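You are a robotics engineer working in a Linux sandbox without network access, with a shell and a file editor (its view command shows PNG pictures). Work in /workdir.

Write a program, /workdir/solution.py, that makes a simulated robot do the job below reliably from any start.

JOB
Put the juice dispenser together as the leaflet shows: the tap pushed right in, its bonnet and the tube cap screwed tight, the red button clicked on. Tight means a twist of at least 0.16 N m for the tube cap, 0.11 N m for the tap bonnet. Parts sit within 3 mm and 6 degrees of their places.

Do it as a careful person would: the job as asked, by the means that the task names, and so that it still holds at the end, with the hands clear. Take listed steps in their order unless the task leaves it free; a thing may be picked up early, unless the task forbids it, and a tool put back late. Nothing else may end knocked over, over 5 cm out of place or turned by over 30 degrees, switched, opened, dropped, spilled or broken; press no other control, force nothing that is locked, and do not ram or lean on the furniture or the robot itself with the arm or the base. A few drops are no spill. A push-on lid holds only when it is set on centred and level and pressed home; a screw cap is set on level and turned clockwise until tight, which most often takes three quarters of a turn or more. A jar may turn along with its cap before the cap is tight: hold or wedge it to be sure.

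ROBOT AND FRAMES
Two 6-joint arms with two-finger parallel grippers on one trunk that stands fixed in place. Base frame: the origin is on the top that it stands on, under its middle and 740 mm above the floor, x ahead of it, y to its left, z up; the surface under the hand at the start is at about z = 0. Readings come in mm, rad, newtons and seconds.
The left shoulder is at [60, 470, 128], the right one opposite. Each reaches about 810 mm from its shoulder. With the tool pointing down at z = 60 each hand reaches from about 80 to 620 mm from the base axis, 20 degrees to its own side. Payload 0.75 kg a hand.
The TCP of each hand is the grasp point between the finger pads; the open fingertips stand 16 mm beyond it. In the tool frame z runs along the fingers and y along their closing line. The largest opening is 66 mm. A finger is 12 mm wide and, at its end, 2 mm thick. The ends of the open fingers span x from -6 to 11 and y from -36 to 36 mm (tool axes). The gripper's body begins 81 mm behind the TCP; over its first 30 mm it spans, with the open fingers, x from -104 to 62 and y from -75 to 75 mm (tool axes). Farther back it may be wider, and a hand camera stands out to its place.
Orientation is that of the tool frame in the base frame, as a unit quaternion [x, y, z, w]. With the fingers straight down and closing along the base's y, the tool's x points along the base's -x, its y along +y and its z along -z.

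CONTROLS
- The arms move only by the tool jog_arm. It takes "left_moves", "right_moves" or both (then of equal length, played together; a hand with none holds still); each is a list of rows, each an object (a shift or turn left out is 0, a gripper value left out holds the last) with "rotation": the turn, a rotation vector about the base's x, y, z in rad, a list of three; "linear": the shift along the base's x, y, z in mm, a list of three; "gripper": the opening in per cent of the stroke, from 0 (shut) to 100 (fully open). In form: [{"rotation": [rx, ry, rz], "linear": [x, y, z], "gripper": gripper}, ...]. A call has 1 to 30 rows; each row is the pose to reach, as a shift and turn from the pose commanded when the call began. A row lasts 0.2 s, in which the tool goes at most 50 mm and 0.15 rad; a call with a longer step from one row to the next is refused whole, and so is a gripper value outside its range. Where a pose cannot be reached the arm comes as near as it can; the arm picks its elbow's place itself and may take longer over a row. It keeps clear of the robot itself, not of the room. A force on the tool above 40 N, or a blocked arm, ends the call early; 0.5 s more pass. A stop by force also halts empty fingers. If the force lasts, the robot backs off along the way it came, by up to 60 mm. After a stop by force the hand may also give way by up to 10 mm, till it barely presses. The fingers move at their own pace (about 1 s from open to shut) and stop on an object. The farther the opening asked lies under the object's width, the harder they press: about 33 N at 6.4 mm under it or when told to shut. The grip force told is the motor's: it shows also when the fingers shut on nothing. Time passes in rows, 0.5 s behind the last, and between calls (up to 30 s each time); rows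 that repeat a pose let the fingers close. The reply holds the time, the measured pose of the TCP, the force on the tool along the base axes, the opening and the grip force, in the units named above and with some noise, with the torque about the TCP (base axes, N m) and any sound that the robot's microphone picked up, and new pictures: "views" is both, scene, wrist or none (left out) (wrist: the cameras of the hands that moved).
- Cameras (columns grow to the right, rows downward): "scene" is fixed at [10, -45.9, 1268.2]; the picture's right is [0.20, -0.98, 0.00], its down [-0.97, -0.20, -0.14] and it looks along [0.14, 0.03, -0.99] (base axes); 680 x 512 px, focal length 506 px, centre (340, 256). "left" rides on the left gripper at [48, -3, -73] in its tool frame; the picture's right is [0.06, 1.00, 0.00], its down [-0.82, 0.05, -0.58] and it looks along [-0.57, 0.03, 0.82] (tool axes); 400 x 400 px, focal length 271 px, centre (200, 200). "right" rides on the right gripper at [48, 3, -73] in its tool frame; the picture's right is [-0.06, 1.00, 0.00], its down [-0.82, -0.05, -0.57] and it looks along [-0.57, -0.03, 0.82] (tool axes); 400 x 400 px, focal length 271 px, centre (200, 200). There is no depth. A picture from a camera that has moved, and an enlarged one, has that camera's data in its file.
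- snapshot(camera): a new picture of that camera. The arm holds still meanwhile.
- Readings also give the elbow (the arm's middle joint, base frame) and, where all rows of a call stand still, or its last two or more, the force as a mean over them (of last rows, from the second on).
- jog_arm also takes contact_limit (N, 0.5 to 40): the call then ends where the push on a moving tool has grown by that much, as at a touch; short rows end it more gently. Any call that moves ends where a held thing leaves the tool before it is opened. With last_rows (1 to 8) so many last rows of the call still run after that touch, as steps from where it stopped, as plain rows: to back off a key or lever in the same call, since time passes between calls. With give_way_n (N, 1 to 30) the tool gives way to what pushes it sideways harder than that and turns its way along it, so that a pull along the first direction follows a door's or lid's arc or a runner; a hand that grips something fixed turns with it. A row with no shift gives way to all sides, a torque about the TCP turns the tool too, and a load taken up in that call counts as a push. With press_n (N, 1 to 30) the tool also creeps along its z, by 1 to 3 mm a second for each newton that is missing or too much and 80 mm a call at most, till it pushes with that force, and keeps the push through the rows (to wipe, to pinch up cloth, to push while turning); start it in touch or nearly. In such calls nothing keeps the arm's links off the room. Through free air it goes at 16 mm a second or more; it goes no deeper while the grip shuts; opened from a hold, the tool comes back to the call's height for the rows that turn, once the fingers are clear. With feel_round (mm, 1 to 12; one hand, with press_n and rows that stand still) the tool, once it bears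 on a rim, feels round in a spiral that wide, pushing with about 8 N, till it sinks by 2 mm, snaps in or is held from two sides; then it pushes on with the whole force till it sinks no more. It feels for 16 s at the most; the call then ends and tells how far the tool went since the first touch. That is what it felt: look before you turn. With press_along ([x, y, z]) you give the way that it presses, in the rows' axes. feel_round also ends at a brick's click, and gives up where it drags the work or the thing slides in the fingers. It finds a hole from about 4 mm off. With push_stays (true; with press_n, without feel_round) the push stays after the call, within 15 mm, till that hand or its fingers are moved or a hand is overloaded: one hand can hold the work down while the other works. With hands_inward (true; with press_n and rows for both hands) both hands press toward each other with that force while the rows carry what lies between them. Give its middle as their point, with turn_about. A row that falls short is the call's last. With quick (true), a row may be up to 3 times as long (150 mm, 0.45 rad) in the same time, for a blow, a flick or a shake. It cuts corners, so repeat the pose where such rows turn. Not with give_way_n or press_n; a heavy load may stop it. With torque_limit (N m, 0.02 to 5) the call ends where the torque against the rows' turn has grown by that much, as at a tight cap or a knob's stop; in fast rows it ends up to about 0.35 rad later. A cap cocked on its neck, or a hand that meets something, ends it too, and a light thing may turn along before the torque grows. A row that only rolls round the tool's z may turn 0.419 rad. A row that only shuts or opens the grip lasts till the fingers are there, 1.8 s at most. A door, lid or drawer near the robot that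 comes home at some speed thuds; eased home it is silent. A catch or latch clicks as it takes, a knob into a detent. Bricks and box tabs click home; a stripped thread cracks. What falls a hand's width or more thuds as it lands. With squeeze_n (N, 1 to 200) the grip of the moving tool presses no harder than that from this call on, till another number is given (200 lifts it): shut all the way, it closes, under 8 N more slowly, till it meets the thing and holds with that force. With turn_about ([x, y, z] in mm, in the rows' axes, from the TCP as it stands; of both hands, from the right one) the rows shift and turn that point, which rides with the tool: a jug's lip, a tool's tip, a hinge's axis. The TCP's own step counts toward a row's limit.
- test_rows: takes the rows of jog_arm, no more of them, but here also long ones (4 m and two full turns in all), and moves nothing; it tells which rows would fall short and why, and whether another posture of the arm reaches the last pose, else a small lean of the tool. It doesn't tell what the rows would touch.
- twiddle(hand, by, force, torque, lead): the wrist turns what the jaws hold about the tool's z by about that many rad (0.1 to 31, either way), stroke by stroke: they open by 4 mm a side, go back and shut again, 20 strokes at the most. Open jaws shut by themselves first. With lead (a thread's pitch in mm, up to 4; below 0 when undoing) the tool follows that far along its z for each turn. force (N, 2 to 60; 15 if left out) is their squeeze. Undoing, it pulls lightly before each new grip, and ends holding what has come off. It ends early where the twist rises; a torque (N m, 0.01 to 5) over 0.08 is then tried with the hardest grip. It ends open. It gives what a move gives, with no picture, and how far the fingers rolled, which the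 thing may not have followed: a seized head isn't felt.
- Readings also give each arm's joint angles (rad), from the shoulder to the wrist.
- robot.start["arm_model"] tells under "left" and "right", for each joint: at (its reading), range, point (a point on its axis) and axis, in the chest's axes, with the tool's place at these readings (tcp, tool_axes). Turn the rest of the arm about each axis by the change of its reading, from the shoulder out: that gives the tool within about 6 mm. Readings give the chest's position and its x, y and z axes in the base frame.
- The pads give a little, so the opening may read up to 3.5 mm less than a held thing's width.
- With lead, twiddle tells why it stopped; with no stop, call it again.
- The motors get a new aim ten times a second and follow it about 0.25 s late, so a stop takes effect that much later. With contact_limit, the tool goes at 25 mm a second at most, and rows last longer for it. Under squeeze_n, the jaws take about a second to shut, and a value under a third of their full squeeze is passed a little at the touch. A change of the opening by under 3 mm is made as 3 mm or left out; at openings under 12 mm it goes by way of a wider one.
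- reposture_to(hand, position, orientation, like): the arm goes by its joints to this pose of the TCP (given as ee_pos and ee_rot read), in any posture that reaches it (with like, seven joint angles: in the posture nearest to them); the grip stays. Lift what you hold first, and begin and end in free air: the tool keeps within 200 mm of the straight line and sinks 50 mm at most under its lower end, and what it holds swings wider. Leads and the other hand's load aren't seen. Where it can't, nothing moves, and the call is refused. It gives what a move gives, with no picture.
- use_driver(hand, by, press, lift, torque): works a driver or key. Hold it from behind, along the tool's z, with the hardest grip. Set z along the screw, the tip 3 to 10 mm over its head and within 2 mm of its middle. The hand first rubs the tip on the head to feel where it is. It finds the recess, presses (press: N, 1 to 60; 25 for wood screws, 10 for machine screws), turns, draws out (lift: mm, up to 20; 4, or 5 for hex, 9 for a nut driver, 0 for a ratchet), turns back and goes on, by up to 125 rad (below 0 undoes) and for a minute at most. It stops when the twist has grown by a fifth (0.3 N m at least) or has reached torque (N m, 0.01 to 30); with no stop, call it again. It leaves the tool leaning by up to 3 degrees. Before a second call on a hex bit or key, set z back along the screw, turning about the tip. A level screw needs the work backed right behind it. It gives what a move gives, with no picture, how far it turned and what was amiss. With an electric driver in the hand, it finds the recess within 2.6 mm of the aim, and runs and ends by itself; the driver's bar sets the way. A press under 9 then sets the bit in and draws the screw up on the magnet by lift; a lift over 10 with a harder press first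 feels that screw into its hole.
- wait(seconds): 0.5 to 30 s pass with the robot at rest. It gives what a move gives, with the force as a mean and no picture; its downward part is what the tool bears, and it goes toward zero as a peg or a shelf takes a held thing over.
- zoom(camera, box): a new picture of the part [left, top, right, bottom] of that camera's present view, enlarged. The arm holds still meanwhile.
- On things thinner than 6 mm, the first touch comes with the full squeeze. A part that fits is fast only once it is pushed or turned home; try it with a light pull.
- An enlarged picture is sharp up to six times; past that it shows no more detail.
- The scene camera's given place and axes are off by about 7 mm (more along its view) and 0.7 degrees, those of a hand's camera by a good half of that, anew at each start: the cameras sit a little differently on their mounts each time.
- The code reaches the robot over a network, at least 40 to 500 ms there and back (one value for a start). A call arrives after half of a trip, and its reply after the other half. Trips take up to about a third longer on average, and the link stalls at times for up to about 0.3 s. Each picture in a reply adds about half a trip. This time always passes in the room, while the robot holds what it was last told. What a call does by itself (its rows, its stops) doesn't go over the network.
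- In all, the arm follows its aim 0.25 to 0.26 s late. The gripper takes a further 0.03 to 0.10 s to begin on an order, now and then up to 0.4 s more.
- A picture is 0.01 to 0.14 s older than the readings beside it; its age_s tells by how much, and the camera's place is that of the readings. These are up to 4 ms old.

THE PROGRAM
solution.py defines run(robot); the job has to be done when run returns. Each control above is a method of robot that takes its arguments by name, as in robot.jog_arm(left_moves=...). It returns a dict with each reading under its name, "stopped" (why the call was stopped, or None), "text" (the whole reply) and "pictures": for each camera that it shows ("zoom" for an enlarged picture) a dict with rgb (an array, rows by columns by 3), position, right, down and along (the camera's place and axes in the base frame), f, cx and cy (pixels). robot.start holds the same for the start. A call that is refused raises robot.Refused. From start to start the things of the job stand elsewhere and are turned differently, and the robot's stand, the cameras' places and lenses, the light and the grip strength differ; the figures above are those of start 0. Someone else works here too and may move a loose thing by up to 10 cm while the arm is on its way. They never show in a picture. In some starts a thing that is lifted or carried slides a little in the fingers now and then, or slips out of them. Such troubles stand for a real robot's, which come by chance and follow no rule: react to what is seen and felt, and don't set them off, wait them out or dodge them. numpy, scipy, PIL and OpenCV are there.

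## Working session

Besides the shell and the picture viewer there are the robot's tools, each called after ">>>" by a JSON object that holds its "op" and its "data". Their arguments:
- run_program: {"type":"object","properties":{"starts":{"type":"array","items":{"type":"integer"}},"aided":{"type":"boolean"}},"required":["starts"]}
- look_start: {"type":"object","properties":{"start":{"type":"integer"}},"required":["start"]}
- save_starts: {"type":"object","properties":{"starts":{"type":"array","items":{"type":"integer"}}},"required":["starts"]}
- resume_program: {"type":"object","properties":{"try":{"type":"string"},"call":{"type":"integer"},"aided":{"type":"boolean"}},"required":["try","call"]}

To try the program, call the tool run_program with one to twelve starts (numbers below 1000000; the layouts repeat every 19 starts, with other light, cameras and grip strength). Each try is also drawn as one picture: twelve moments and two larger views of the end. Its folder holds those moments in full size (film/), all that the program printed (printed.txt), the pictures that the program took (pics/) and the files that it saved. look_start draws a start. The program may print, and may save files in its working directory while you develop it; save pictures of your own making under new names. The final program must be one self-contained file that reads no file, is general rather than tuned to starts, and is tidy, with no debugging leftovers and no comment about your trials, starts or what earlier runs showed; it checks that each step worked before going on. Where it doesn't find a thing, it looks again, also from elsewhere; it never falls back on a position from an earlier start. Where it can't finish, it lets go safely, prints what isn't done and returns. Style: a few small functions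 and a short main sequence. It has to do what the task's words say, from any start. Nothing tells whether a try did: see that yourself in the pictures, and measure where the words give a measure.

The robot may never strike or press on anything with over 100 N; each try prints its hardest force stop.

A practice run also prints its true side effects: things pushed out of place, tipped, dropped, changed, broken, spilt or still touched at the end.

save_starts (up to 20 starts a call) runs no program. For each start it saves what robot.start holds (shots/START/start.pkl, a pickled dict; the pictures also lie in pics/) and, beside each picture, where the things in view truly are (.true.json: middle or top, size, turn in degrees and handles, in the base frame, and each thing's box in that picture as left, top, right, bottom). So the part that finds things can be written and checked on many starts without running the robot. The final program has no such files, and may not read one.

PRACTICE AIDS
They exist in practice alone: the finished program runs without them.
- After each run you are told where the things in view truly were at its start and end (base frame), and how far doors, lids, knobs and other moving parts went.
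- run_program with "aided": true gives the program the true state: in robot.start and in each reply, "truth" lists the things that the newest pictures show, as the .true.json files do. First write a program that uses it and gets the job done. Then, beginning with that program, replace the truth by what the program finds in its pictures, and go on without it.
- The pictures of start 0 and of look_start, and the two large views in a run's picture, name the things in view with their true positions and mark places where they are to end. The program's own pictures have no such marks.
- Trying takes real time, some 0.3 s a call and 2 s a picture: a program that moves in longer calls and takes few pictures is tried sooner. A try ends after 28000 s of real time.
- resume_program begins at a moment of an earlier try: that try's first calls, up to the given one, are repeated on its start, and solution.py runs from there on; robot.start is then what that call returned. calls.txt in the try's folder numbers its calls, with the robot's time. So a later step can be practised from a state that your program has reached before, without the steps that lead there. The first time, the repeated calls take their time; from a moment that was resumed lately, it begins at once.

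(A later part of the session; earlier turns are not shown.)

>>> {"op": "run_program", "data": {"starts": [220,221,222,223,224,225,226,227,228,229,231,232], "aided": true}}

```text
start 220: the program ran to its end; ended at 2871 s after 1592 calls; force stops 0; side effects: none; picture: runs/100_start220/film.png
truly, at the start (base frame, mm): dispenser stand middle [350.0, 10.0, 74.0], turned -95.0 degrees; drip pan middle [162.0, 106.0, 8.0], turned 78.0 degrees; drip grid middle [251.0, 210.0, 11.0], turned -19.0 degrees; cooling block middle [137.0, 323.0, 11.0], turned -126.0 degrees; juice tank middle [390.0, 260.0, 60.0], turned -11.0 degrees; tap body middle [190.0, -385.0, 12.0], turned -37.0 degrees; valve plunger middle [259.0, -297.0, 35.0], turned -93.0 degrees; ice tube middle [450.0, -119.0, 60.0], turned -110.0 degrees; tank lid middle [380.0, -451.0, 24.0], turned 178.0 degrees; tap bonnet middle [183.0, -110.0, 8.0], turned 132.0 degrees; tap button middle [136.0, -247.0, 8.0], turned -72.0 degrees; tube cap middle [296.0, -127.0, 8.0], turned -88.0 degrees; tap holder middle [282.0, -263.0, 14.0], turned -93.0 degrees; leaflet middle [601.0, -291.0, 133.0], turned -88.0 degrees
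truly, at the end (base frame, mm): dispenser stand middle [210.0, 55.0, 74.0], turned -88.0 degrees; drip pan middle [132.0, 52.0, 14.0], turned -89.0 degrees; drip grid middle [131.0, 51.0, 21.0], turned 91.0 degrees; cooling block middle [254.0, 56.0, 123.0], turned 92.0 degrees; juice tank middle [242.0, 55.0, 195.0], turned -89.0 degrees; tap body middle [153.0, 54.0, 150.0], turned -89.0 degrees; ice tube middle [254.0, 55.0, 199.0], turned -142.0 degrees; tank lid middle [252.0, 55.0, 272.0], turned 140.0 degrees; tap bonnet middle [130.0, 53.0, 174.0], turned 113.0 degrees; tap button middle [129.0, 54.0, 196.0], turned 149.0 degrees; tube cap middle [254.0, 55.0, 255.0], turned 155.0 degrees
grid: the grid does not go in
grid: the grid does not go in

start 221: the program ran to its end; ended at 2272 s after 1254 calls; force stops 0; side effects: none; picture: runs/100_start221/film.png
truly, at the start (base frame, mm): dispenser stand middle [345.0, 93.0, 74.0], turned 88.0 degrees; drip pan middle [250.0, 311.0, 8.0], turned 145.0 degrees; drip grid middle [282.0, 479.0, 11.0], turned -171.0 degrees; cooling block middle [142.0, 191.0, 11.0], turned -78.0 degrees; juice tank middle [438.0, 293.0, 60.0], turned 2.0 degrees; tap body middle [416.0, -157.0, 12.0], turned 154.0 degrees; valve plunger middle [171.0, -230.0, 35.0], turned -117.0 degrees; ice tube middle [426.0, -77.0, 60.0], turned -87.0 degrees; tank lid middle [374.0, -317.0, 24.0], turned 75.0 degrees; tap bonnet middle [110.0, 40.0, 8.0], turned -8.0 degrees; tap button middle [362.0, -451.0, 8.0], turned 167.0 degrees; tube cap middle [188.0, -55.0, 8.0], turned -123.0 degrees; leaflet middle [578.0, -213.0, 133.0], turned -91.0 degrees; tap holder middle [206.0, -208.0, 14.0], turned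 -117.0 degrees
truly, at the end (base frame, mm): dispenser stand middle [231.0, 66.0, 74.0], turned 96.0 degrees; drip pan middle [309.0, 74.0, 14.0], turned -85.0 degrees; drip grid middle [309.0, 73.0, 21.0], turned -85.0 degrees; cooling block middle [187.0, 62.0, 123.0], turned -84.0 degrees; juice tank middle [198.0, 61.0, 195.0], turned 95.0 degrees; tap body middle [287.0, 69.0, 150.0], turned 95.0 degrees; ice tube middle [187.0, 60.0, 199.0], turned 67.0 degrees; tank lid middle [187.0, 59.0, 272.0], turned -70.0 degrees; tap bonnet middle [309.0, 71.0, 174.0], turned 78.0 degrees; tap button middle [310.0, 72.0, 196.0], turned 90.0 degrees; tube cap middle [187.0, 60.0, 255.0], turned 37.0 degrees
tap: the tap does not sit in its place
cap: the cap is not where it was

start 222: the program ran to its end; ended at 3394 s after 1560 calls; force stops 0; side effects: none; picture: runs/100_start222/film.png
truly, at the start (base frame, mm): dispenser stand middle [378.0, -14.0, 74.0], turned 93.0 degrees; drip pan middle [176.0, 165.0, 8.0], turned 58.0 degrees; drip grid middle [301.0, 243.0, 11.0], turned 140.0 degrees; cooling block middle [233.0, 411.0, 11.0], turned 148.0 degrees; juice tank middle [485.0, 171.0, 60.0], turned -108.0 degrees; tap body middle [176.0, -140.0, 12.0], turned -22.0 degrees; valve plunger middle [264.0, -302.0, 35.0], turned -90.0 degrees; ice tube middle [428.0, -131.0, 60.0], turned -85.0 degrees; tank lid middle [432.0, -259.0, 24.0], turned 88.0 degrees; tap bonnet middle [203.0, 22.0, 8.0], turned -137.0 degrees; tap button middle [97.0, -296.0, 8.0], turned 33.0 degrees; tube cap middle [271.0, -153.0, 8.0], turned 67.0 degrees; tap holder middle [285.0, -267.0, 14.0], turned -90.0 degrees; leaflet middle [628.0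, -300.0, 133.0], turned -89.0 degrees
truly, at the end (base frame, mm): dispenser stand middle [249.0, 72.0, 74.0], turned 96.0 degrees; drip pan middle [326.0, 81.0, 14.0], turned 96.0 degrees; drip grid middle [326.0, 80.0, 21.0], turned -84.0 degrees; cooling block middle [205.0, 68.0, 123.0], turned 96.0 degrees; juice tank middle [216.0, 67.0, 195.0], turned 96.0 degrees; tap body middle [315.0, 77.0, 148.0], turned 96.0 degrees; ice tube middle [205.0, 66.0, 199.0], turned 170.0 degrees; tank lid middle [432.0, -259.0, 24.0], turned 88.0 degrees; tap bonnet middle [339.0, 80.0, 171.0], turned 84.0 degrees; tap button middle [341.0, 80.0, 192.0], turned -122.0 degrees; tube cap middle [205.0, 66.0, 255.0], turned 109.0 degrees
tank: the tank is not where it was
tap: the tap does not stay right in and straight
tap: the tap does not stay right in and straight
tap: the tap does not stay right in and straight
tap: the tube is not where it was
tap: the tube is not where it was
Stopped: too much goes wrong with the tap. Not done: square the tap up, put the lid on

start 223: the program ran to its end; ended at 2029 s after 1168 calls; force stops 0; side effects: none; picture: runs/100_start223/film.png
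truly, at the start (base frame, mm): dispenser stand middle [269.0, -43.0, 74.0], turned -85.0 degrees; drip pan middle [343.0, 381.0, 8.0], turned -143.0 degrees; drip grid middle [107.0, 125.0, 11.0], turned 68.0 degrees; cooling block middle [223.0, 166.0, 11.0], turned 90.0 degrees; juice tank middle [410.0, 187.0, 60.0], turned 43.0 degrees; tap body middle [68.0, -171.0, 12.0], turned 151.0 degrees; valve plunger middle [201.0, -357.0, 35.0], turned -92.0 degrees; ice tube middle [409.0, -200.0, 60.0], turned -179.0 degrees; tank lid middle [351.0, -351.0, 24.0], turned -2.0 degrees; tap bonnet middle [249.0, -226.0, 8.0], turned -167.0 degrees; tap button middle [332.0, -503.0, 8.0], turned 85.0 degrees; tube cap middle [341.0, -228.0, 8.0], turned -107.0 degrees; tap holder middle [224.0, -322.0, 14.0], turned -92.0 degrees; leaflet middle [568.0, -354.0, 133.0], turned -89.0 degrees
truly, at the end (base frame, mm): dispenser stand middle [207.0, 57.0, 74.0], turned -95.0 degrees; drip pan middle [130.0, 62.0, 14.0], turned 86.0 degrees; drip grid middle [129.0, 62.0, 21.0], turned 86.0 degrees; cooling block middle [251.0, 54.0, 123.0], turned -95.0 degrees; juice tank middle [239.0, 55.0, 195.0], turned -94.0 degrees; tap body middle [150.0, 61.0, 150.0], turned -94.0 degrees; ice tube middle [250.0, 54.0, 199.0], turned -84.0 degrees; tank lid middle [249.0, 53.0, 272.0], turned -67.0 degrees; tap bonnet middle [127.0, 63.0, 174.0], turned 153.0 degrees; tap button middle [126.0, 63.0, 196.0], turned -150.0 degrees; tube cap middle [250.0, 54.0, 255.0], turned 94.0 degrees

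start 224: the program ran to its end; ended at 3919 s after 1826 calls; force stops 0; side effects: none; picture: runs/100_start224/film.png
truly, at the start (base frame, mm): dispenser stand middle [306.0, 50.0, 74.0], turned -90.0 degrees; drip pan middle [266.0, 395.0, 8.0], turned -150.0 degrees; drip grid middle [411.0, 517.0, 11.0], turned 132.0 degrees; cooling block middle [4.0, 175.0, 11.0], turned -100.0 degrees; juice tank middle [473.0, 233.0, 60.0], turned -109.0 degrees; tap body middle [124.0, -95.0, 12.0], turned 170.0 degrees; valve plunger middle [204.0, -280.0, 35.0], turned -89.0 degrees; ice tube middle [349.0, -135.0, 60.0], turned 125.0 degrees; tank lid middle [353.0, -270.0, 24.0], turned -87.0 degrees; tap bonnet middle [118.0, -8.0, 8.0], turned 118.0 degrees; tap button middle [12.0, -243.0, 8.0], turned 55.0 degrees; tube cap middle [220.0, -87.0, 8.0], turned -173.0 degrees; tap holder middle [225.0, -245.0, 14.0], turned -89.0 degrees; leaflet middle [550.0, -274.0, 133.0], turned -90.0 degrees
truly, at the end (base frame, mm): dispenser stand middle [209.0, 68.0, 74.0], turned -91.0 degrees; drip pan middle [131.0, 68.0, 14.0], turned 89.0 degrees; drip grid middle [130.0, 67.0, 21.0], turned -91.0 degrees; cooling block middle [253.0, 68.0, 123.0], turned -91.0 degrees; juice tank middle [240.0, 67.0, 195.0], turned -91.0 degrees; tap body middle [151.0, 69.0, 150.0], turned -91.0 degrees; ice tube middle [252.0, 67.0, 199.0], turned -113.0 degrees; tank lid middle [251.0, 66.0, 272.0], turned 102.0 degrees; tap bonnet middle [128.0, 69.0, 174.0], turned -117.0 degrees; tap button middle [127.0, 69.0, 196.0], turned -115.0 degrees; tube cap middle [252.0, 67.0, 255.0], turned -54.0 degrees
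pan: the pan does not sit in its place
grid: the grid does not go in
grid: the grid does not go in
tap: the tap does not stay right in and straight
tap: the tap does not stay right in and straight

start 225: the program ran to its end; ended at 2082 s after 1113 calls; force stops 0; side effects: none; picture: runs/100_start225/film.png
truly, at the start (base frame, mm): dispenser stand middle [215.0, -19.0, 74.0], turned -103.0 degrees; drip pan middle [481.0, 12.0, 8.0], turned -77.0 degrees; drip grid middle [195.0, 153.0, 11.0], turned 150.0 degrees; juice tank middle [376.0, 314.0, 60.0], turned -27.0 degrees; tap body middle [366.0, -488.0, 12.0], turned 29.0 degrees; valve plunger middle [135.0, -342.0, 35.0], turned -112.0 degrees; ice tube middle [467.0, -104.0, 60.0], turned -118.0 degrees; tank lid middle [360.0, -320.0, 24.0], turned -101.0 degrees; tap bonnet middle [168.0, -184.0, 8.0], turned 80.0 degrees; tap button middle [185.0, -425.0, 8.0], turned -87.0 degrees; tube cap middle [336.0, -194.0, 8.0], turned -1.0 degrees; tap holder middle [167.0, -317.0, 14.0], turned -112.0 degrees; leaflet middle [564.0, -388.0, 133.0], turned -90.0 degrees
truly, at the end (base frame, mm): dispenser stand middle [201.0, 71.0, 74.0], turned -95.0 degrees; drip pan middle [124.0, 78.0, 14.0], turned 86.0 degrees; drip grid middle [124.0, 78.0, 21.0], turned 87.0 degrees; cooling block middle [245.0, 67.0, 123.0], turned -94.0 degrees; juice tank middle [233.0, 67.0, 195.0], turned -95.0 degrees; tap body middle [144.0, 75.0, 150.0], turned -95.0 degrees; ice tube middle [244.0, 67.0, 199.0], turned -179.0 degrees; tank lid middle [243.0, 66.0, 272.0], turned 44.0 degrees; tap bonnet middle [122.0, 77.0, 174.0], turned 25.0 degrees; tap button middle [120.0, 77.0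, 196.0], turned 177.0 degrees; tube cap middle [244.0, 67.0, 255.0], turned 20.0 degrees
plunger: the plunger is not where it was
plunger: the plunger does not sit in its place

start 226: the program ran to its end; ended at 3076 s after 1802 calls; force stops 0; side effects: none; picture: runs/100_start226/film.png
truly, at the start (base frame, mm): dispenser stand middle [510.0, 62.0, 74.0], turned -88.0 degrees; drip pan middle [200.0, 231.0, 8.0], turned 42.0 degrees; drip grid middle [155.0, 16.0, 11.0], turned 84.0 degrees; cooling block middle [251.0, 441.0, 11.0], turned -33.0 degrees; juice tank middle [421.0, 279.0, 60.0], turned 141.0 degrees; tap body middle [297.0, 44.0, 12.0], turned -90.0 degrees; valve plunger middle [214.0, -275.0, 35.0], turned -96.0 degrees; ice tube middle [442.0, -169.0, 60.0], turned 143.0 degrees; tank lid middle [368.0, -388.0, 24.0], turned -3.0 degrees; tap bonnet middle [176.0, -137.0, 8.0], turned 158.0 degrees; tap button middle [95.0, -332.0, 8.0], turned -142.0 degrees; tube cap middle [332.0, -40.0, 8.0], turned -117.0 degrees; tap holder middle [238.0, -242.0, 14.0], turned -96.0 degrees; leaflet middle [629.0, -280.0, 133.0], turned -90.0 degrees
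truly, at the end (base frame, mm): dispenser stand middle [206.0, 57.0, 74.0], turned -89.0 degrees; drip pan middle [128.0, 55.0, 14.0], turned -89.0 degrees; drip grid middle [128.0, 55.0, 21.0], turned -89.0 degrees; cooling block middle [250.0, 59.0, 123.0], turned -89.0 degrees; juice tank middle [237.0, 58.0, 195.0], turned -89.0 degrees; tap body middle [140.0, 56.0, 150.0], turned -88.0 degrees; ice tube middle [249.0, 58.0, 199.0], turned 115.0 degrees; tank lid middle [368.0, -388.0, 24.0], turned -3.0 degrees; tap bonnet middle [116.0, 55.0, 172.0], turned 135.0 degrees; tap button middle [115.0, 55.0, 194.0], turned 68.0 degrees; tube cap middle [249.0, 58.0, 255.0], turned 34.0 degrees
pan: the cap is not where it was
pan: the pan does not sit in its place
tap: the tap does not stay right in and straight
tap: the tap does not stay right in and straight
tap: the tap does not show in its spigot
tap: the tube is not where it was
tap: the tube is not where it was
Stopped: too much goes wrong with the tap. Not done: square the tap up, put the lid on

start 227: the program ran to its end; ended at 2491 s after 1141 calls; force stops 0; side effects: none; picture: runs/100_start227/film.png
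truly, at the start (base frame, mm): dispenser stand middle [379.0, -7.0, 74.0], turned -73.0 degrees; drip pan middle [177.0, -2.0, 8.0], turned 97.0 degrees; drip grid middle [309.0, 251.0, 11.0], turned 103.0 degrees; cooling block middle [166.0, 259.0, 11.0], turned 102.0 degrees; juice tank middle [459.0, 344.0, 60.0], turned 61.0 degrees; tap body middle [246.0, -453.0, 12.0], turned -28.0 degrees; valve plunger middle [249.0, -290.0, 35.0], turned -90.0 degrees; ice tube middle [430.0, -182.0, 60.0], turned -71.0 degrees; tank lid middle [412.0, -371.0, 24.0], turned 177.0 degrees; tap bonnet middle [81.0, -177.0, 8.0], turned -112.0 degrees; tap button middle [174.0, -338.0, 8.0], turned -50.0 degrees; tube cap middle [358.0, -209.0, 8.0], turned 92.0 degrees; tap holder middle [270.0, -255.0, 14.0], turned -90.0 degrees; leaflet middle [629.0, -280.0, 133.0], turned -90.0 degrees
truly, at the end (base frame, mm): dispenser stand middle [198.0, 58.0, 74.0], turned -85.0 degrees; drip pan middle [119.0, 50.0, 14.0], turned 95.0 degrees; drip grid middle [120.0, 49.0, 21.0], turned -85.0 degrees; cooling block middle [241.0, 62.0, 123.0], turned 95.0 degrees; juice tank middle [231.0, 59.0, 195.0], turned -85.0 degrees; tap body middle [142.0, 51.0, 150.0], turned -85.0 degrees; valve plunger middle [105.0, 162.0, 6.0], turned 168.0 degrees; ice tube middle [430.0, -182.0, 60.0], turned -71.0 degrees; tank lid middle [412.0, -371.0, 24.0], turned 177.0 degrees; tap bonnet middle [81.0, -177.0, 8.0], turned -112.0 degrees; tap button middle [174.0, -338.0, 8.0], turned -50.0 degrees; tube cap middle [358.0, -209.0, 8.0], turned 92.0 degrees
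pan: the pan does not sit in its place
plunger: the plunger does not sit in its place
plunger: the plunger is not properly in the hand
plunger: the plunger does not go in
plunger: the plunger is not where it was
plunger: the plunger does not sit in its place
Stopped: too much goes wrong with the plunger. Not done: fit the plunger, set the bonnet on, screw the bonnet tight, click the button on, fit the ice tube, set the cap on, screw the cap tight, square the tap up, put the lid on

start 228: the program ran to its end; ended at 1621 s after 875 calls; force stops 4, the hardest at 50 N; side effects: none; picture: runs/100_start228/film.png
truly, at the start (base frame, mm): dispenser stand middle [343.0, -10.0, 74.0], turned 88.0 degrees; drip pan middle [176.0, 210.0, 8.0], turned 147.0 degrees; drip grid middle [243.0, 354.0, 11.0], turned 5.0 degrees; cooling block middle [270.0, 510.0, 11.0], turned -48.0 degrees; juice tank middle [421.0, 207.0, 60.0], turned -122.0 degrees; tap body middle [289.0, -359.0, 12.0], turned 2.0 degrees; valve plunger middle [185.0, -282.0, 35.0], turned -72.0 degrees; ice tube middle [451.0, -146.0, 60.0], turned 159.0 degrees; tank lid middle [441.0, -294.0, 24.0], turned -85.0 degrees; tap bonnet middle [121.0, 9.0, 8.0], turned -121.0 degrees; tube cap middle [308.0, -145.0, 8.0], turned -84.0 degrees; tap holder middle [194.0, -242.0, 14.0], turned -72.0 degrees; leaflet middle [629.0, -338.0, 133.0], turned -91.0 degrees
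truly, at the end (base frame, mm): dispenser stand middle [246.0, 63.0, 74.0], turned 92.0 degrees; drip pan middle [323.0, 66.0, 14.0], turned 92.0 degrees; drip grid middle [322.0, 66.0, 21.0], turned 92.0 degrees; cooling block middle [201.0, 62.0, 123.0], turned -88.0 degrees; juice tank middle [212.0, 63.0, 195.0], turned 93.0 degrees; tap body middle [300.0, 68.0, 150.0], turned 93.0 degrees; valve plunger middle [251.0, -475.0, 6.0], turned -89.0 degrees; ice tube middle [451.0, -146.0, 60.0], turned 159.0 degrees; tank lid middle [441.0, -294.0, 24.0], turned -85.0 degrees; tap bonnet middle [104.0, -86.0, 8.0], turned -81.0 degrees; tap button middle [350.0, -421.0, 8.0], turned 14.0 degrees; tube cap middle [308.0, -145.0, 8.0], turned -84.0 degrees; leaflet middle [629.0, -338.0, 133.0], turned -91.0 degrees; tap holder middle [194.0, -244.0, 14.0], turned -72.0 degrees
grid: stopped in row 1 (left hand): the force on the tool passed its limit at 46 N (the readings are from after the stop); the commanded pose is now the measured one
grid: stopped in row 1 (left hand): the force on the tool passed its limit at 50 N (the readings are from after the stop); the commanded pose is now the measured one
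grid: stopped in row 4 (left hand): the force on the tool passed its limit at 46 N (the readings are from after the stop); the commanded pose is now the measured one
grid: stopped in row 4 (left hand): the force on the tool passed its limit at 41 N (the readings are from after the stop); the commanded pose is now the measured one
tank: the tank is not where it was
plunger: the plunger is not where it was
plunger: the right arm cannot go straight to its goal
plunger: the right arm cannot reach its goal
plunger: the right arm cannot reach its goal
plunger: x
Stopped: too much goes wrong with the plunger. Not done: fit the plunger, set the bonnet on, screw the bonnet tight, click the button on, fit the ice tube, set the cap on, screw the cap tight, square the tap up, put the lid on

start 229: the program ran to its end; ended at 2150 s after 1215 calls; force stops 0; side effects: none; picture: runs/100_start229/film.png
truly, at the start (base frame, mm): dispenser stand middle [365.0, -35.0, 74.0], turned -77.0 degrees; drip pan middle [178.0, -92.0, 8.0], turned -72.0 degrees; drip grid middle [167.0, 119.0, 11.0], turned 57.0 degrees; cooling block middle [127.0, 285.0, 11.0], turned 170.0 degrees; juice tank middle [380.0, 291.0, 60.0], turned 95.0 degrees; tap body middle [178.0, -371.0, 12.0], turned 89.0 degrees; valve plunger middle [249.0, -340.0, 35.0], turned -90.0 degrees; ice tube middle [410.0, -194.0, 60.0], turned -65.0 degrees; tank lid middle [418.0, -360.0, 24.0], turned 101.0 degrees; tap bonnet middle [278.0, -176.0, 8.0], turned -70.0 degrees; tap button middle [98.0, -336.0, 8.0], turned -157.0 degrees; tube cap middle [340.0, -190.0, 8.0], turned -90.0 degrees; tap holder middle [270.0, -305.0, 14.0], turned -90.0 degrees; leaflet middle [624.0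, -321.0, 133.0], turned -90.0 degrees
truly, at the end (base frame, mm): dispenser stand middle [210.0, 65.0, 74.0], turned -83.0 degrees; drip pan middle [132.0, 53.0, 14.0], turned 97.0 degrees; drip grid middle [132.0, 54.0, 21.0], turned -83.0 degrees; cooling block middle [253.0, 71.0, 123.0], turned 97.0 degrees; juice tank middle [242.0, 68.0, 195.0], turned -84.0 degrees; tap body middle [154.0, 59.0, 150.0], turned -84.0 degrees; ice tube middle [254.0, 70.0, 199.0], turned -145.0 degrees; tank lid middle [254.0, 68.0, 272.0], turned -52.0 degrees; tap bonnet middle [131.0, 57.0, 174.0], turned 48.0 degrees; tap button middle [130.0, 57.0, 196.0], turned 48.0 degrees; tube cap middle [254.0, 70.0, 255.0], turned -132.0 degrees
pan: the stand is not where it was

start 231: the program ran to its end; ended at 2273 s after 1054 calls; force stops 0; side effects: none; picture: runs/100_start231/film.png
truly, at the start (base frame, mm): dispenser stand middle [339.0, 7.0, 74.0], turned 96.0 degrees; drip pan middle [345.0, 457.0, 8.0], turned 34.0 degrees; drip grid middle [269.0, 258.0, 11.0], turned 147.0 degrees; cooling block middle [218.0, 457.0, 11.0], turned 135.0 degrees; juice tank middle [517.0, 222.0, 60.0], turned 47.0 degrees; tap body middle [86.0, -99.0, 12.0], turned -109.0 degrees; valve plunger middle [247.0, -249.0, 35.0], turned -85.0 degrees; ice tube middle [440.0, -158.0, 60.0], turned -175.0 degrees; tank lid middle [396.0, -374.0, 24.0], turned -4.0 degrees; tap bonnet middle [170.0, -171.0, 8.0], turned -52.0 degrees; tap button middle [153.0, -333.0, 8.0], turned 81.0 degrees; tube cap middle [387.0, -258.0, 8.0], turned -176.0 degrees; tap holder middle [265.0, -213.0, 14.0], turned -85.0 degrees; leaflet middle [629.0, -250.0,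 133.0], turned -90.0 degrees
truly, at the end (base frame, mm): dispenser stand middle [235.0, 61.0, 74.0], turned 96.0 degrees; drip pan middle [314.0, 69.0, 14.0], turned 95.0 degrees; drip grid middle [313.0, 70.0, 21.0], turned -85.0 degrees; cooling block middle [193.0, 56.0, 123.0], turned -84.0 degrees; juice tank middle [202.0, 58.0, 195.0], turned 95.0 degrees; tap body middle [290.0, 65.0, 150.0], turned 95.0 degrees; ice tube middle [191.0, 57.0, 199.0], turned -79.0 degrees; tank lid middle [190.0, 57.0, 272.0], turned -139.0 degrees; tap bonnet middle [313.0, 67.0, 174.0], turned 69.0 degrees; tap button middle [314.0, 68.0, 196.0], turned -65.0 degrees; tube cap middle [191.0, 57.0, 255.0], turned -121.0 degrees
pan: the pan is not where it was

start 232: the program ran to its end; ended at 3682 s after 1792 calls; force stops 0; side effects: none; picture: runs/100_start232/film.png
truly, at the start (base frame, mm): dispenser stand middle [368.0, -1.0, 74.0], turned -88.0 degrees; drip pan middle [385.0, 202.0, 8.0], turned 166.0 degrees; drip grid middle [227.0, 157.0, 11.0], turned 66.0 degrees; cooling block middle [277.0, 345.0, 11.0], turned -179.0 degrees; juice tank middle [602.0, 241.0, 60.0], turned 60.0 degrees; tap body middle [175.0, -41.0, 12.0], turned -152.0 degrees; valve plunger middle [221.0, -271.0, 35.0], turned -77.0 degrees; ice tube middle [456.0, -172.0, 60.0], turned -8.0 degrees; tank lid middle [398.0, -418.0, 24.0], turned 69.0 degrees; tap bonnet middle [331.0, -133.0, 8.0], turned 47.0 degrees; tap button middle [165.0, -341.0, 8.0], turned 96.0 degrees; tube cap middle [338.0, -248.0, 8.0], turned 111.0 degrees; tap holder middle [234.0, -232.0, 14.0], turned -77.0 degrees; leaflet middle [629.0, -280.0, 133.0], turned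 -90.0 degrees
truly, at the end (base frame, mm): dispenser stand middle [207.0, 62.0, 74.0], turned -91.0 degrees; drip pan middle [129.0, 61.0, 14.0], turned -90.0 degrees; drip grid middle [130.0, 62.0, 21.0], turned 90.0 degrees; cooling block middle [252.0, 62.0, 123.0], turned 90.0 degrees; juice tank middle [240.0, 61.0, 195.0], turned -90.0 degrees; tap body middle [138.0, 61.0, 147.0], turned -88.0 degrees; ice tube middle [252.0, 62.0, 199.0], turned -41.0 degrees; tank lid middle [398.0, -418.0, 24.0], turned 69.0 degrees; tap bonnet middle [113.0, 60.0, 167.0], turned 43.0 degrees; tap button middle [108.0, 60.0, 188.0], turned -26.0 degrees; tube cap middle [252.0, 62.0, 255.0], turned 46.0 degrees
pan: the pan does not sit in its place
bonnet: stopped in row 5 (right hand): the held thing left the tool; the commanded pose is now the measured one
tap: the tap does not stay right in and straight
tap: the tap does not stay right in and straight
tap: the tap does not show in its spigot
tap: the tap does not show in its spigot
tap: the tap does not show in its spigot
Stopped: too much goes wrong with the tap. Not done: square the tap up, put the lid on
```

```bash
cd /workdir/dev; ./sm 100 14
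```

```text
## 100_start220 END #1592 t2871 real 3197
 9   s1 enter False
 1   s1 XXXX insert raised: the grid does not go in 
 9   s1 enter False
 1   s1 XXXX insert raised: the grid does not go in 
## 100_start221 END #1254 t2272 real 2645
 1   s5 XXXX fit raised: the tap does not sit in its place 
 1   s11 XXXX pick raised: the cap is not where it was 
## 100_start222 END #1560 t3394 real 3656
 1   s4 XXXX pick raised: the tank is not where it was 
 1   s10 enter False
 2   s13 XXXX right_tube raised: the tube is not where it was 
## 100_start223 END #1168 t2029 real 2487
## 100_start224 END #1826 t3918 real 4063
 1   s0 XXXX fit raised: the pan does not sit in its place 
 9   s1 enter False
 1   s1 XXXX insert raised: the grid does not go in 
 9   s1 enter False
 1   s1 XXXX insert raised: the grid does not go in 
## 100_start225 END #1113 t2082 real 2488
 1   s6 XXXX pick raised: the plunger is not where it was 
## 100_start226 END #1802 t3076 real 3389
 1   s0 XXXX pick raised: the cap is not where it was 
 1   s0 XXXX fit raised: the pan does not sit in its place 
 2   s13 XXXX right_tube raised: the tube is not where it was 
## 100_start227 END #1141 t2491 real 2627
 1   s0 XXXX fit raised: the pan does not sit in its place 
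 1   s1 enter False
 1   s6 heard: thud
 1   s6 XXXX insert raised: the plunger is not properly in the hand 
 9   s6 enter False
 1   s6 XXXX insert raised: the plunger does not go in 
 1   s6 XXXX pick raised: the plunger is not where it was 
 1   s6 heard: thud
## 100_start228 END #875 t1621 real 1912
 1   s1   !! #214 STOP: stopped in row 1 (left hand): the force on the tool passed its limit at 46 N (the readings are
 1   s1 XXXX pick raised: stopped in row 1 (left hand): the force on the tool passed its limit at 46 N (the readings are from after the stop); th
 1   s1   !! #244 STOP: stopped in row 1 (left hand): the force on the tool passed its limit at 50 N (the readings are
 1   s1 XXXX pick raised: stopped in row 1 (left hand): the force on the tool passed its limit at 50 N (the readings are from after the stop); th
 1   s1   !! #273 STOP: stopped in row 4 (left hand): the force on the tool passed its limit at 46 N (the readings are
 1   s1 XXXX pick raised: stopped in row 4 (left hand): the force on the tool passed its limit at 46 N (the readings are from after the stop); th
 1   s1   !! #302 STOP: stopped in row 4 (left hand): the force on the tool passed its limit at 41 N (the readings are
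 1   s1 XXXX pick raised: stopped in row 4 (left hand): the force on the tool passed its limit at 41 N (the readings are from after the stop); th
 1   s4 XXXX pick raised: the tank is not where it was 
 1   s6 XXXX pick raised: the plunger is not where it was 
 9   s6 enter False
 1   s6 XXXX insert raised: the right arm cannot go straight to its goal 
 2   s6 XXXX put_down raised: the right arm cannot reach its goal 
 1   s6 XXXX recover raised: x 
## 100_start229 END #1215 t2149 real 2596
 1   s0 XXXX drag raised: the stand is not where it was 
 1   s11 enter False
## 100_start231 END #1054 t2272 real 2639
 1   s0 XXXX pick raised: the pan is not where it was 
## 100_start232 END #1792 t3682 real 3857
 1   s0 XXXX fit raised: the pan does not sit in its place 
 1   s7   !! #779 STOP: stopped in row 5 (right hand): the held thing left the tool; the commanded pose is now the mea
 1   s7 XXXX pick raised: stopped in row 5 (right hand): the held thing left the tool; the commanded pose is now the measured one 
```

```bash
cd /workdir/dev; ./lg 100_start222 "=== STEP 13" "recover" | grep -E "misfit|TRUTH|push_home" | head -12; ./lg 100_start222 "> push_home" "is_seated" all | grep "jog" | cut -c1-90 | tail -22
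```

```text
 misfit [0.3 1.1 2.7 2.7]
 TRUTH tap [306.0, 71.0, 150.0] yaw 92.0 tilt 2 [121.0, 179.0] in seat [-0.1 -0.9 -1.2 0. 0. -0. ]
> push_home tap #1154 t2469
 misfit [0. 1.3 1.6 1.7]
 TRUTH tap [306.0, 75.0, 150.0] yaw 95.0 tilt 2 [122.0, 179.0] in seat [0.2 -1.2 -1.2 0. 0. 0. ]
> push_home tap #1187 t2540
 misfit [0.3 2.5 2.9 2.9]
 TRUTH tap [306.0, 76.0, 150.0] yaw 96.0 tilt 2 [121.0, 179.0] in seat [1.5 -2.2 -1.2 0. 0. 1. ]
> push_home tap #1222 t2614
 . #1158 t2485 jog_ l 1 [325.6 70.1 221.6] F [4. -6. 3.] M [0.09, 0.1, 0.06] gap 45.5 lead
 . #1159 t2488 jog_ l 7 [326.5 71.7 187.9] F [6. -9. 3.] M [0.1, 0.12, -0.04] gap 45.5 lea
 . #1160 t2489 jog_ l 1 [325.4 72.8 185.7] F [4. -6. -0.] M [-0.09, -0.03, -0.01] gap 45.5
 . #1161 t2490 jog_ l 1 [324.9 72.5 185.7] F [2. -4. -1.] M [-0.11, 0.0, -0.03] gap 45.5 l
 . #1162 t2491 jog_ l 1 g0 [325. 72.7 184.7] F [2. -1. 0.] M [-0.18, -0.02, 0.01] gap 31.0
 . #1163 t2492 jog_ l 1 [324.8 72.8 184.9] F [4. -6. 1.] M [-0.1, -0.02, -0.01] gap 31.0 l
 . #1164 t2494 jog_ l 1 [323.3 73.5 184.8] F [8. -10. 3.] M [0.11, -0.02, 0.02] gap 31.0 l
 . #1165 t2495 jog_ l 1 [323. 74. 185.5] F [9. -9. 1.] M [0.07, -0.02, 0.02] gap 31.0 lead
 . #1166 t2496 jog_ l 1 [322.8 74.3 185.7] F [9. -10. 3.] M [0.05, -0.01, 0.05] gap 31.0 l
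 . #1167 t2497 jog_ l 1 [322.5 74.3 186. ] F [10. -9. 2.] M [0.06, -0.02, 0.01] gap 31.0 l
 . #1168 t2498 jog_ l 1 [322.2 75.1 186.1] F [10. -10. 2.] M [0.06, 0.02, 0.02] gap 31.0 l
 . #1169 t2499 jog_ l 1 [322. 76. 186.1] F [11. -9. 1.] M [0.07, 0.08, 0.01] gap 31.0 lead
 . #1170 t2501 jog_ l 1 [322. 76.1 186.2] F [11. -7. 3.] M [0.03, 0.11, 0.03] gap 31.0 lea
 . #1171 t2502 jog_ l 1 [321.9 76. 186.2] F [12. -7. 3.] M [0.08, 0.08, -0.01] gap 31.0 le
 . #1172 t2504 jog_ l 5 [322.4 75.3 185.5] F [4. -6. 4.] M [0.17, 0.12, -0.06] gap 31.0 le
 . #1173 t2505 jog_ l 1 [322.5 76.3 185.4] F [5. -8. 4.] M [0.06, 0.1, -0.09] gap 31.0 lea
 . #1174 t2506 jog_ l 1 [323.1 77.7 185.1] F [5. -8. 4.] M [0.07, 0.19, -0.11] gap 31.0 le
 . #1175 t2507 jog_ l 1 [323.3 78.1 185.1] F [5. -8. 4.] M [0.1, 0.15, -0.08] gap 31.0 lea
 . #1176 t2508 jog_ l 1 [323.4 78.2 185. ] F [4. -7. 3.] M [0.08, 0.1, -0.05] gap 31.0 lea
 . #1177 t2510 jog_ l 1 [323.8 77.4 185.3] F [3. -5. 2.] M [0.18, 0.06, -0.06] gap 31.0 le
 . #1178 t2511 jog_ l 1 g46 [323.9 77.3 185.2] F [2. -4. 1.] M [0.03, 0.0, -0.03] gap 46.0
 . #1179 t2513 jog_ l 5 [323.8 77.8 230.1] F [-6. 7. -4.] M [-0.09, -0.14, 0.03] gap 46.0 
```

```bash
cd /workdir/dev; for s in 224 226 227 232; do echo "## $s"; ./lg 100_start$s "> insert" "recover" | cut -c1-150 | head -24; done
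```

```text
## 224
-> insert left #200 t441
 fit 30 held ok l pan score 0.70 n 278 sur 1.6 moved [-0.5 0.4 0.5 -0.7 0.2 -0.1] vs truth [-4.6 1. -0.1 -0.4 -1.2 179.9]
 [0.38, 0.7, 0.72, 0.56, 0.54, 0.48]
 fit 31 rest ok l stand score 0.63 n 104 sur 1.3 moved [1.4 0.1 0.1 -0.1 -0.1 0.1] vs truth [5.3 -2.8 1. -0.1 -0. 0.3]
 fit 32 held ok l pan score 0.68 n 282 sur 1.6 moved [0.1 -0.5 -0.1 -0.8 -0.1 0. ] vs truth [-4.2 1.9 0. 0.6 0.9 -179.6]
 [0.37, 0.68, 0.62, 0.53, 0.56, 0.55]
 fit 33 rest ok l stand score 0.61 n 98 sur 0.6 moved [0.3 -0.1 -0. -0. -0.1 0.1] vs truth [5.2 -2.9 1. -0.1 -0.1 0.3]
--> enter left #208 t461
--< enter True
-> release left #220 t478
-> is_seated left pan #223 t483
 fit 34 rest ok l stand score 0.70 n 419 sur 0.5 moved [-0.4 -0.2 0.1 0. 0. -0. ] vs truth [4.6 -3. 1.1 -0. 0. 0.2]
 fit 35 rest ok l pan score 0.61 n 410 sur 2.5 moved [0.1 -1.5 -0.3 -3.6 1.7 0.1] vs truth [-4.4 2.9 4.4 2.7 5.4 -179.6]
 fit 36 rest ok l stand score 0.66 n 327 sur 1.6 moved [0.9 -0.2 -0.3 -0.2 0.3 0. ] vs truth [5.4 -2.9 0.7 -0.2 0.3 0.3]
 fit 37 rest ok l pan score 0.42 n 432 sur 4.1 moved [-0.2 1.4 -1.2 -0.1 -0.9 -1. ] vs truth [-4.4 1.3 3.2 -1.1 -5.4 179.2]
 fit 38 rest ok l stand score 0.69 n 287 sur 1.3 moved [-0. 0.5 -0.2 -0.2 -0.1 0.2] vs truth [5.2 -2.5 0.8 -0.3 -0. 0.4]
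 fit 39 rest FAIL l pan score 0.40 n 358 sur 2.1 moved [1.3 -1.5 -0.4 -0. -0.6 -0.1] vs truth [-5.7 3.1 3.2 -0.4 -5.4 179.4]
 misfit [1.3 5.3 3.4 3.4]
 TRUTH pan [131.0, 67.0, 17.0] yaw 89.0 tilt 4 [6.0, 28.0] in seat [2.4 -0.2 3. 0. 0. 180. ]
-< is_seated False
XXXX fit raised: the pan does not sit in its place ['fit']
## 226
-> insert left #467 t708
 fit 63 held ok l pan score 0.65 n 296 sur 2.9 moved [2.1 -0. -0.6 -1.1 -0.1 -0.2] vs truth [3.2 -3.4 -1.1 -1. 0.3 0.2]
 [0.5, 0.65, 0.66, 0.45, 0.49, 0.49]
 fit 64 rest ok l stand score 0.59 n 80 sur 1.3 moved [0.8 0.2 -0.6 0.1 -0. 0.1] vs truth [1.3 -4.3 -0.2 0.2 0.1 0.8]
 fit 65 held ok l pan score 0.71 n 283 sur 2.0 moved [-2.2 -0.4 1.1 0.1 1.1 0.2] vs truth [0.8 -4.3 -0.2 0.6 1.6 -0.1]
 [0.47, 0.71, 0.61, 0.45, 0.5, 0.51]
 fit 66 rest ok l stand score 0.55 n 114 sur 1.2 moved [-0.5 -0.5 0.4 -0.1 -0.1 -0.1] vs truth [0.6 -4.8 0.6 -0. -0. 0.7]
--> enter left #475 t725
--< enter True
-> release left #482 t732
-> is_seated left pan #485 t736
 fit 67 rest ok l stand score 0.63 n 294 sur 1.5 moved [0.2 0.5 0.4 0.4 0.1 -0.1] vs truth [1.1 -4. 0.6 0.4 0.1 0.6]
 fit 68 rest ok l pan score 0.52 n 371 sur 2.1 moved [1.4 -0.9 -1.2 -2.2 -2.3 -0. ] vs truth [2.8 -4.6 3.1 -1.8 -1.8 0.6]
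 fit 69 rest ok l stand score 0.56 n 321 sur 2.3 moved [-1.9 -0.4 -2. -0.1 0.4 0.2] vs truth [0.6 -4.8 -0.9 0.1 0.4 0.8]
 fit 70 rest ok l pan score 0.57 n 459 sur 3.5 moved [-0.9 1.8 -0.8 1.4 1.7 -0.1] vs truth [2. -2.9 2.5 -0.4 0. 0.5]
 fit 71 rest ok l stand score 0.57 n 308 sur 2.0 moved [1.4 1.1 1.2 0.1 -0. 0.1] vs truth [2. -3.7 1. 0.2 0.1 0.8]
 fit 72 rest ok l pan score 0.57 n 306 sur 2.8 moved [0.8 -1.6 -1. 0.2 -0.2 0.4] vs truth [2.7 -4.7 1.7 -0.3 -0.3 1. ]
 misfit [1.2 3.2 0.6 0.6]
 TRUTH pan [128.0, 54.0, 15.0] yaw -89.0 tilt 1 [6.0, 24.0] in seat [1.6 -0.2 1. 0. 0. 0. ]
-< is_seated False
XXXX fit raised: the pan does not sit in its place ['fit']
## 227
-> insert left #173 t372
 fit 26 held ok l pan score 0.56 n 301 sur 2.5 moved [1. -1.6 -7. 1.7 0.7 0.2] vs truth [0.8 -9.2 -18.2 0.6 0.2 0. ]
 [0.21, 0.45, 0.43, 0.56, 0.49, 0.46]
 fit 27 rest ok l stand score 0.64 n 104 sur 1.4 moved [-0.2 1.5 -0.2 0.2 0. 0. ] vs truth [0.6 3.9 -0.1 0.4 0.1 0. ]
 fit 28 held ok l pan score 0.61 n 302 sur 1.2 moved [-0. 0.5 0.3 0.5 0.3 -0.1] vs truth [1.1 -9.1 -17.6 -0.1 -0.5 0. ]
 [0.46, 0.61, 0.57, 0.44, 0.44, 0.51]
 fit 29 rest ok l stand score 0.47 n 111 sur 0.4 moved [0.2 0. -0.3 0.1 0. -0. ] vs truth [0.7 3.4 -0.2 0.4 0.1 0. ]
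--> enter left #181 t389
--< enter True
-> release left #190 t401
-> is_seated left pan #193 t406
 fit 30 rest ok l stand score 0.73 n 371 sur 2.0 moved [-0.1 -0.4 0.2 0.5 0.2 0. ] vs truth [0.6 3.1 0.1 0.9 0.3 0.1]
 fit 31 rest ok l pan score 0.65 n 371 sur 3.1 moved [-1.3 6.1 0.3 0.1 0.1 -0.2] vs truth [0.1 -3.2 -4. -0.7 0. 0.1]
 fit 32 rest ok l stand score 0.81 n 288 sur 1.6 moved [-0.3 0.2 0.4 0.2 0.4 0.1] vs truth [0.3 3.9 0.3 0.7 0.5 0.2]
 fit 33 rest ok l pan score 0.59 n 441 sur 2.1 moved [-1. -0.4 1.5 0.7 -0.3 -0.2] vs truth [-0.7 -4.4 -2.7 -0.1 -0.3 -0.2]
 fit 34 rest ok l stand score 0.66 n 325 sur 1.1 moved [0.8 0. 0.4 -0. 0.1 -0. ] vs truth [1.1 3.6 0.3 0.5 0.4 0.1]
 fit 35 rest ok l pan score 0.69 n 411 sur 2.8 moved [-1.1 0.6 2.2 0.4 -0.6 0. ] vs truth [-0.8 -3.7 -1.1 0.2 -0.9 -0.1]
 misfit [6.2 5. 0.7 0.7]
 TRUTH pan [115.0, 48.0, 20.0] yaw 95.0 tilt 0 [12.0, 28.0] in seat [3.7 -5.8 6. -0. -0. -180. ]
-< is_seated False
XXXX fit raised: the pan does not sit in its place ['fit']
## 232
-> insert left #423 t802
 fit 57 held ok l pan score 0.74 n 272 sur 2.1 moved [0. -0.6 0. 1. 0.1 0.2] vs truth [-0. 0.9 -0.9 1.3 0.6 0.5]
 [0.58, 0.74, 0.56, 0.46, 0.62, 0.49]
 fit 58 rest ok l stand score 0.78 n 58 sur 0.6 moved [0.4 -0.2 -0.3 0. -0. 0.1] vs truth [1.8 0.8 0.5 0.1 0. -0.2]
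 fit 59 held ok l pan score 0.71 n 271 sur 1.1 moved [0.4 0.4 -0.1 0.5 0.1 -0. ] vs truth [0.4 1.2 -0.9 0.7 0.3 0.4]
 [0.42, 0.71, 0.69, 0.59, 0.62, 0.58]
 fit 60 rest ok l stand score 0.58 n 92 sur 0.9 moved [-0. -0.2 -0. 0.1 -0. 0.2] vs truth [1.6 0.7 0.8 0.2 -0. -0.1]
--> enter left #431 t820
--< enter True
-> release left #447 t838
-> is_seated left pan #450 t842
 fit 61 rest ok l stand score 0.76 n 301 sur 1.2 moved [0.2 0.1 0.2 0.3 0.1 -0. ] vs truth [1.9 0.9 1. 0.4 0.1 -0.2]
 fit 62 rest ok l pan score 0.63 n 345 sur 1.6 moved [1.3 1.3 0.6 0.6 2. -0.5] vs truth [1. 2.2 0.3 1.4 1.4 0.8]
 fit 63 rest ok l stand score 0.80 n 361 sur 0.6 moved [0.1 0. 0.1 -0.1 0.1 0. ] vs truth [1.7 0.8 0.9 0. 0.1 -0.2]
 fit 64 rest FAIL l pan score 0.69 n 328 sur 6.8 moved [0.8 -0.4 -0.2 -1.9 -3.7 0.8] vs truth [1.6 1.6 -0. -0.6 -2.3 1.5]
 fit 65 rest ok l stand score 0.71 n 288 sur 0.9 moved [0. -0.1 0.2 -0. 0.2 0. ] vs truth [1.6 0.7 1. 0.1 0.3 -0.2]
 fit 66 rest ok l pan score 0.53 n 288 sur 2.5 moved [0.7 -0.7 0.2 -0.2 -0.8 0.6] vs truth [1.5 1.3 0.4 1.1 0.7 1.4]
 misfit [2.1 2.7 1.2 1.3]
 TRUTH pan [129.0, 60.0, 17.0] yaw -91.0 tilt 4 [6.0, 28.0] in seat [2. -0.2 3. 0. 0. -1. ]
-< is_seated False
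XXXX fit raised: the pan does not sit in its place ['fit']
```

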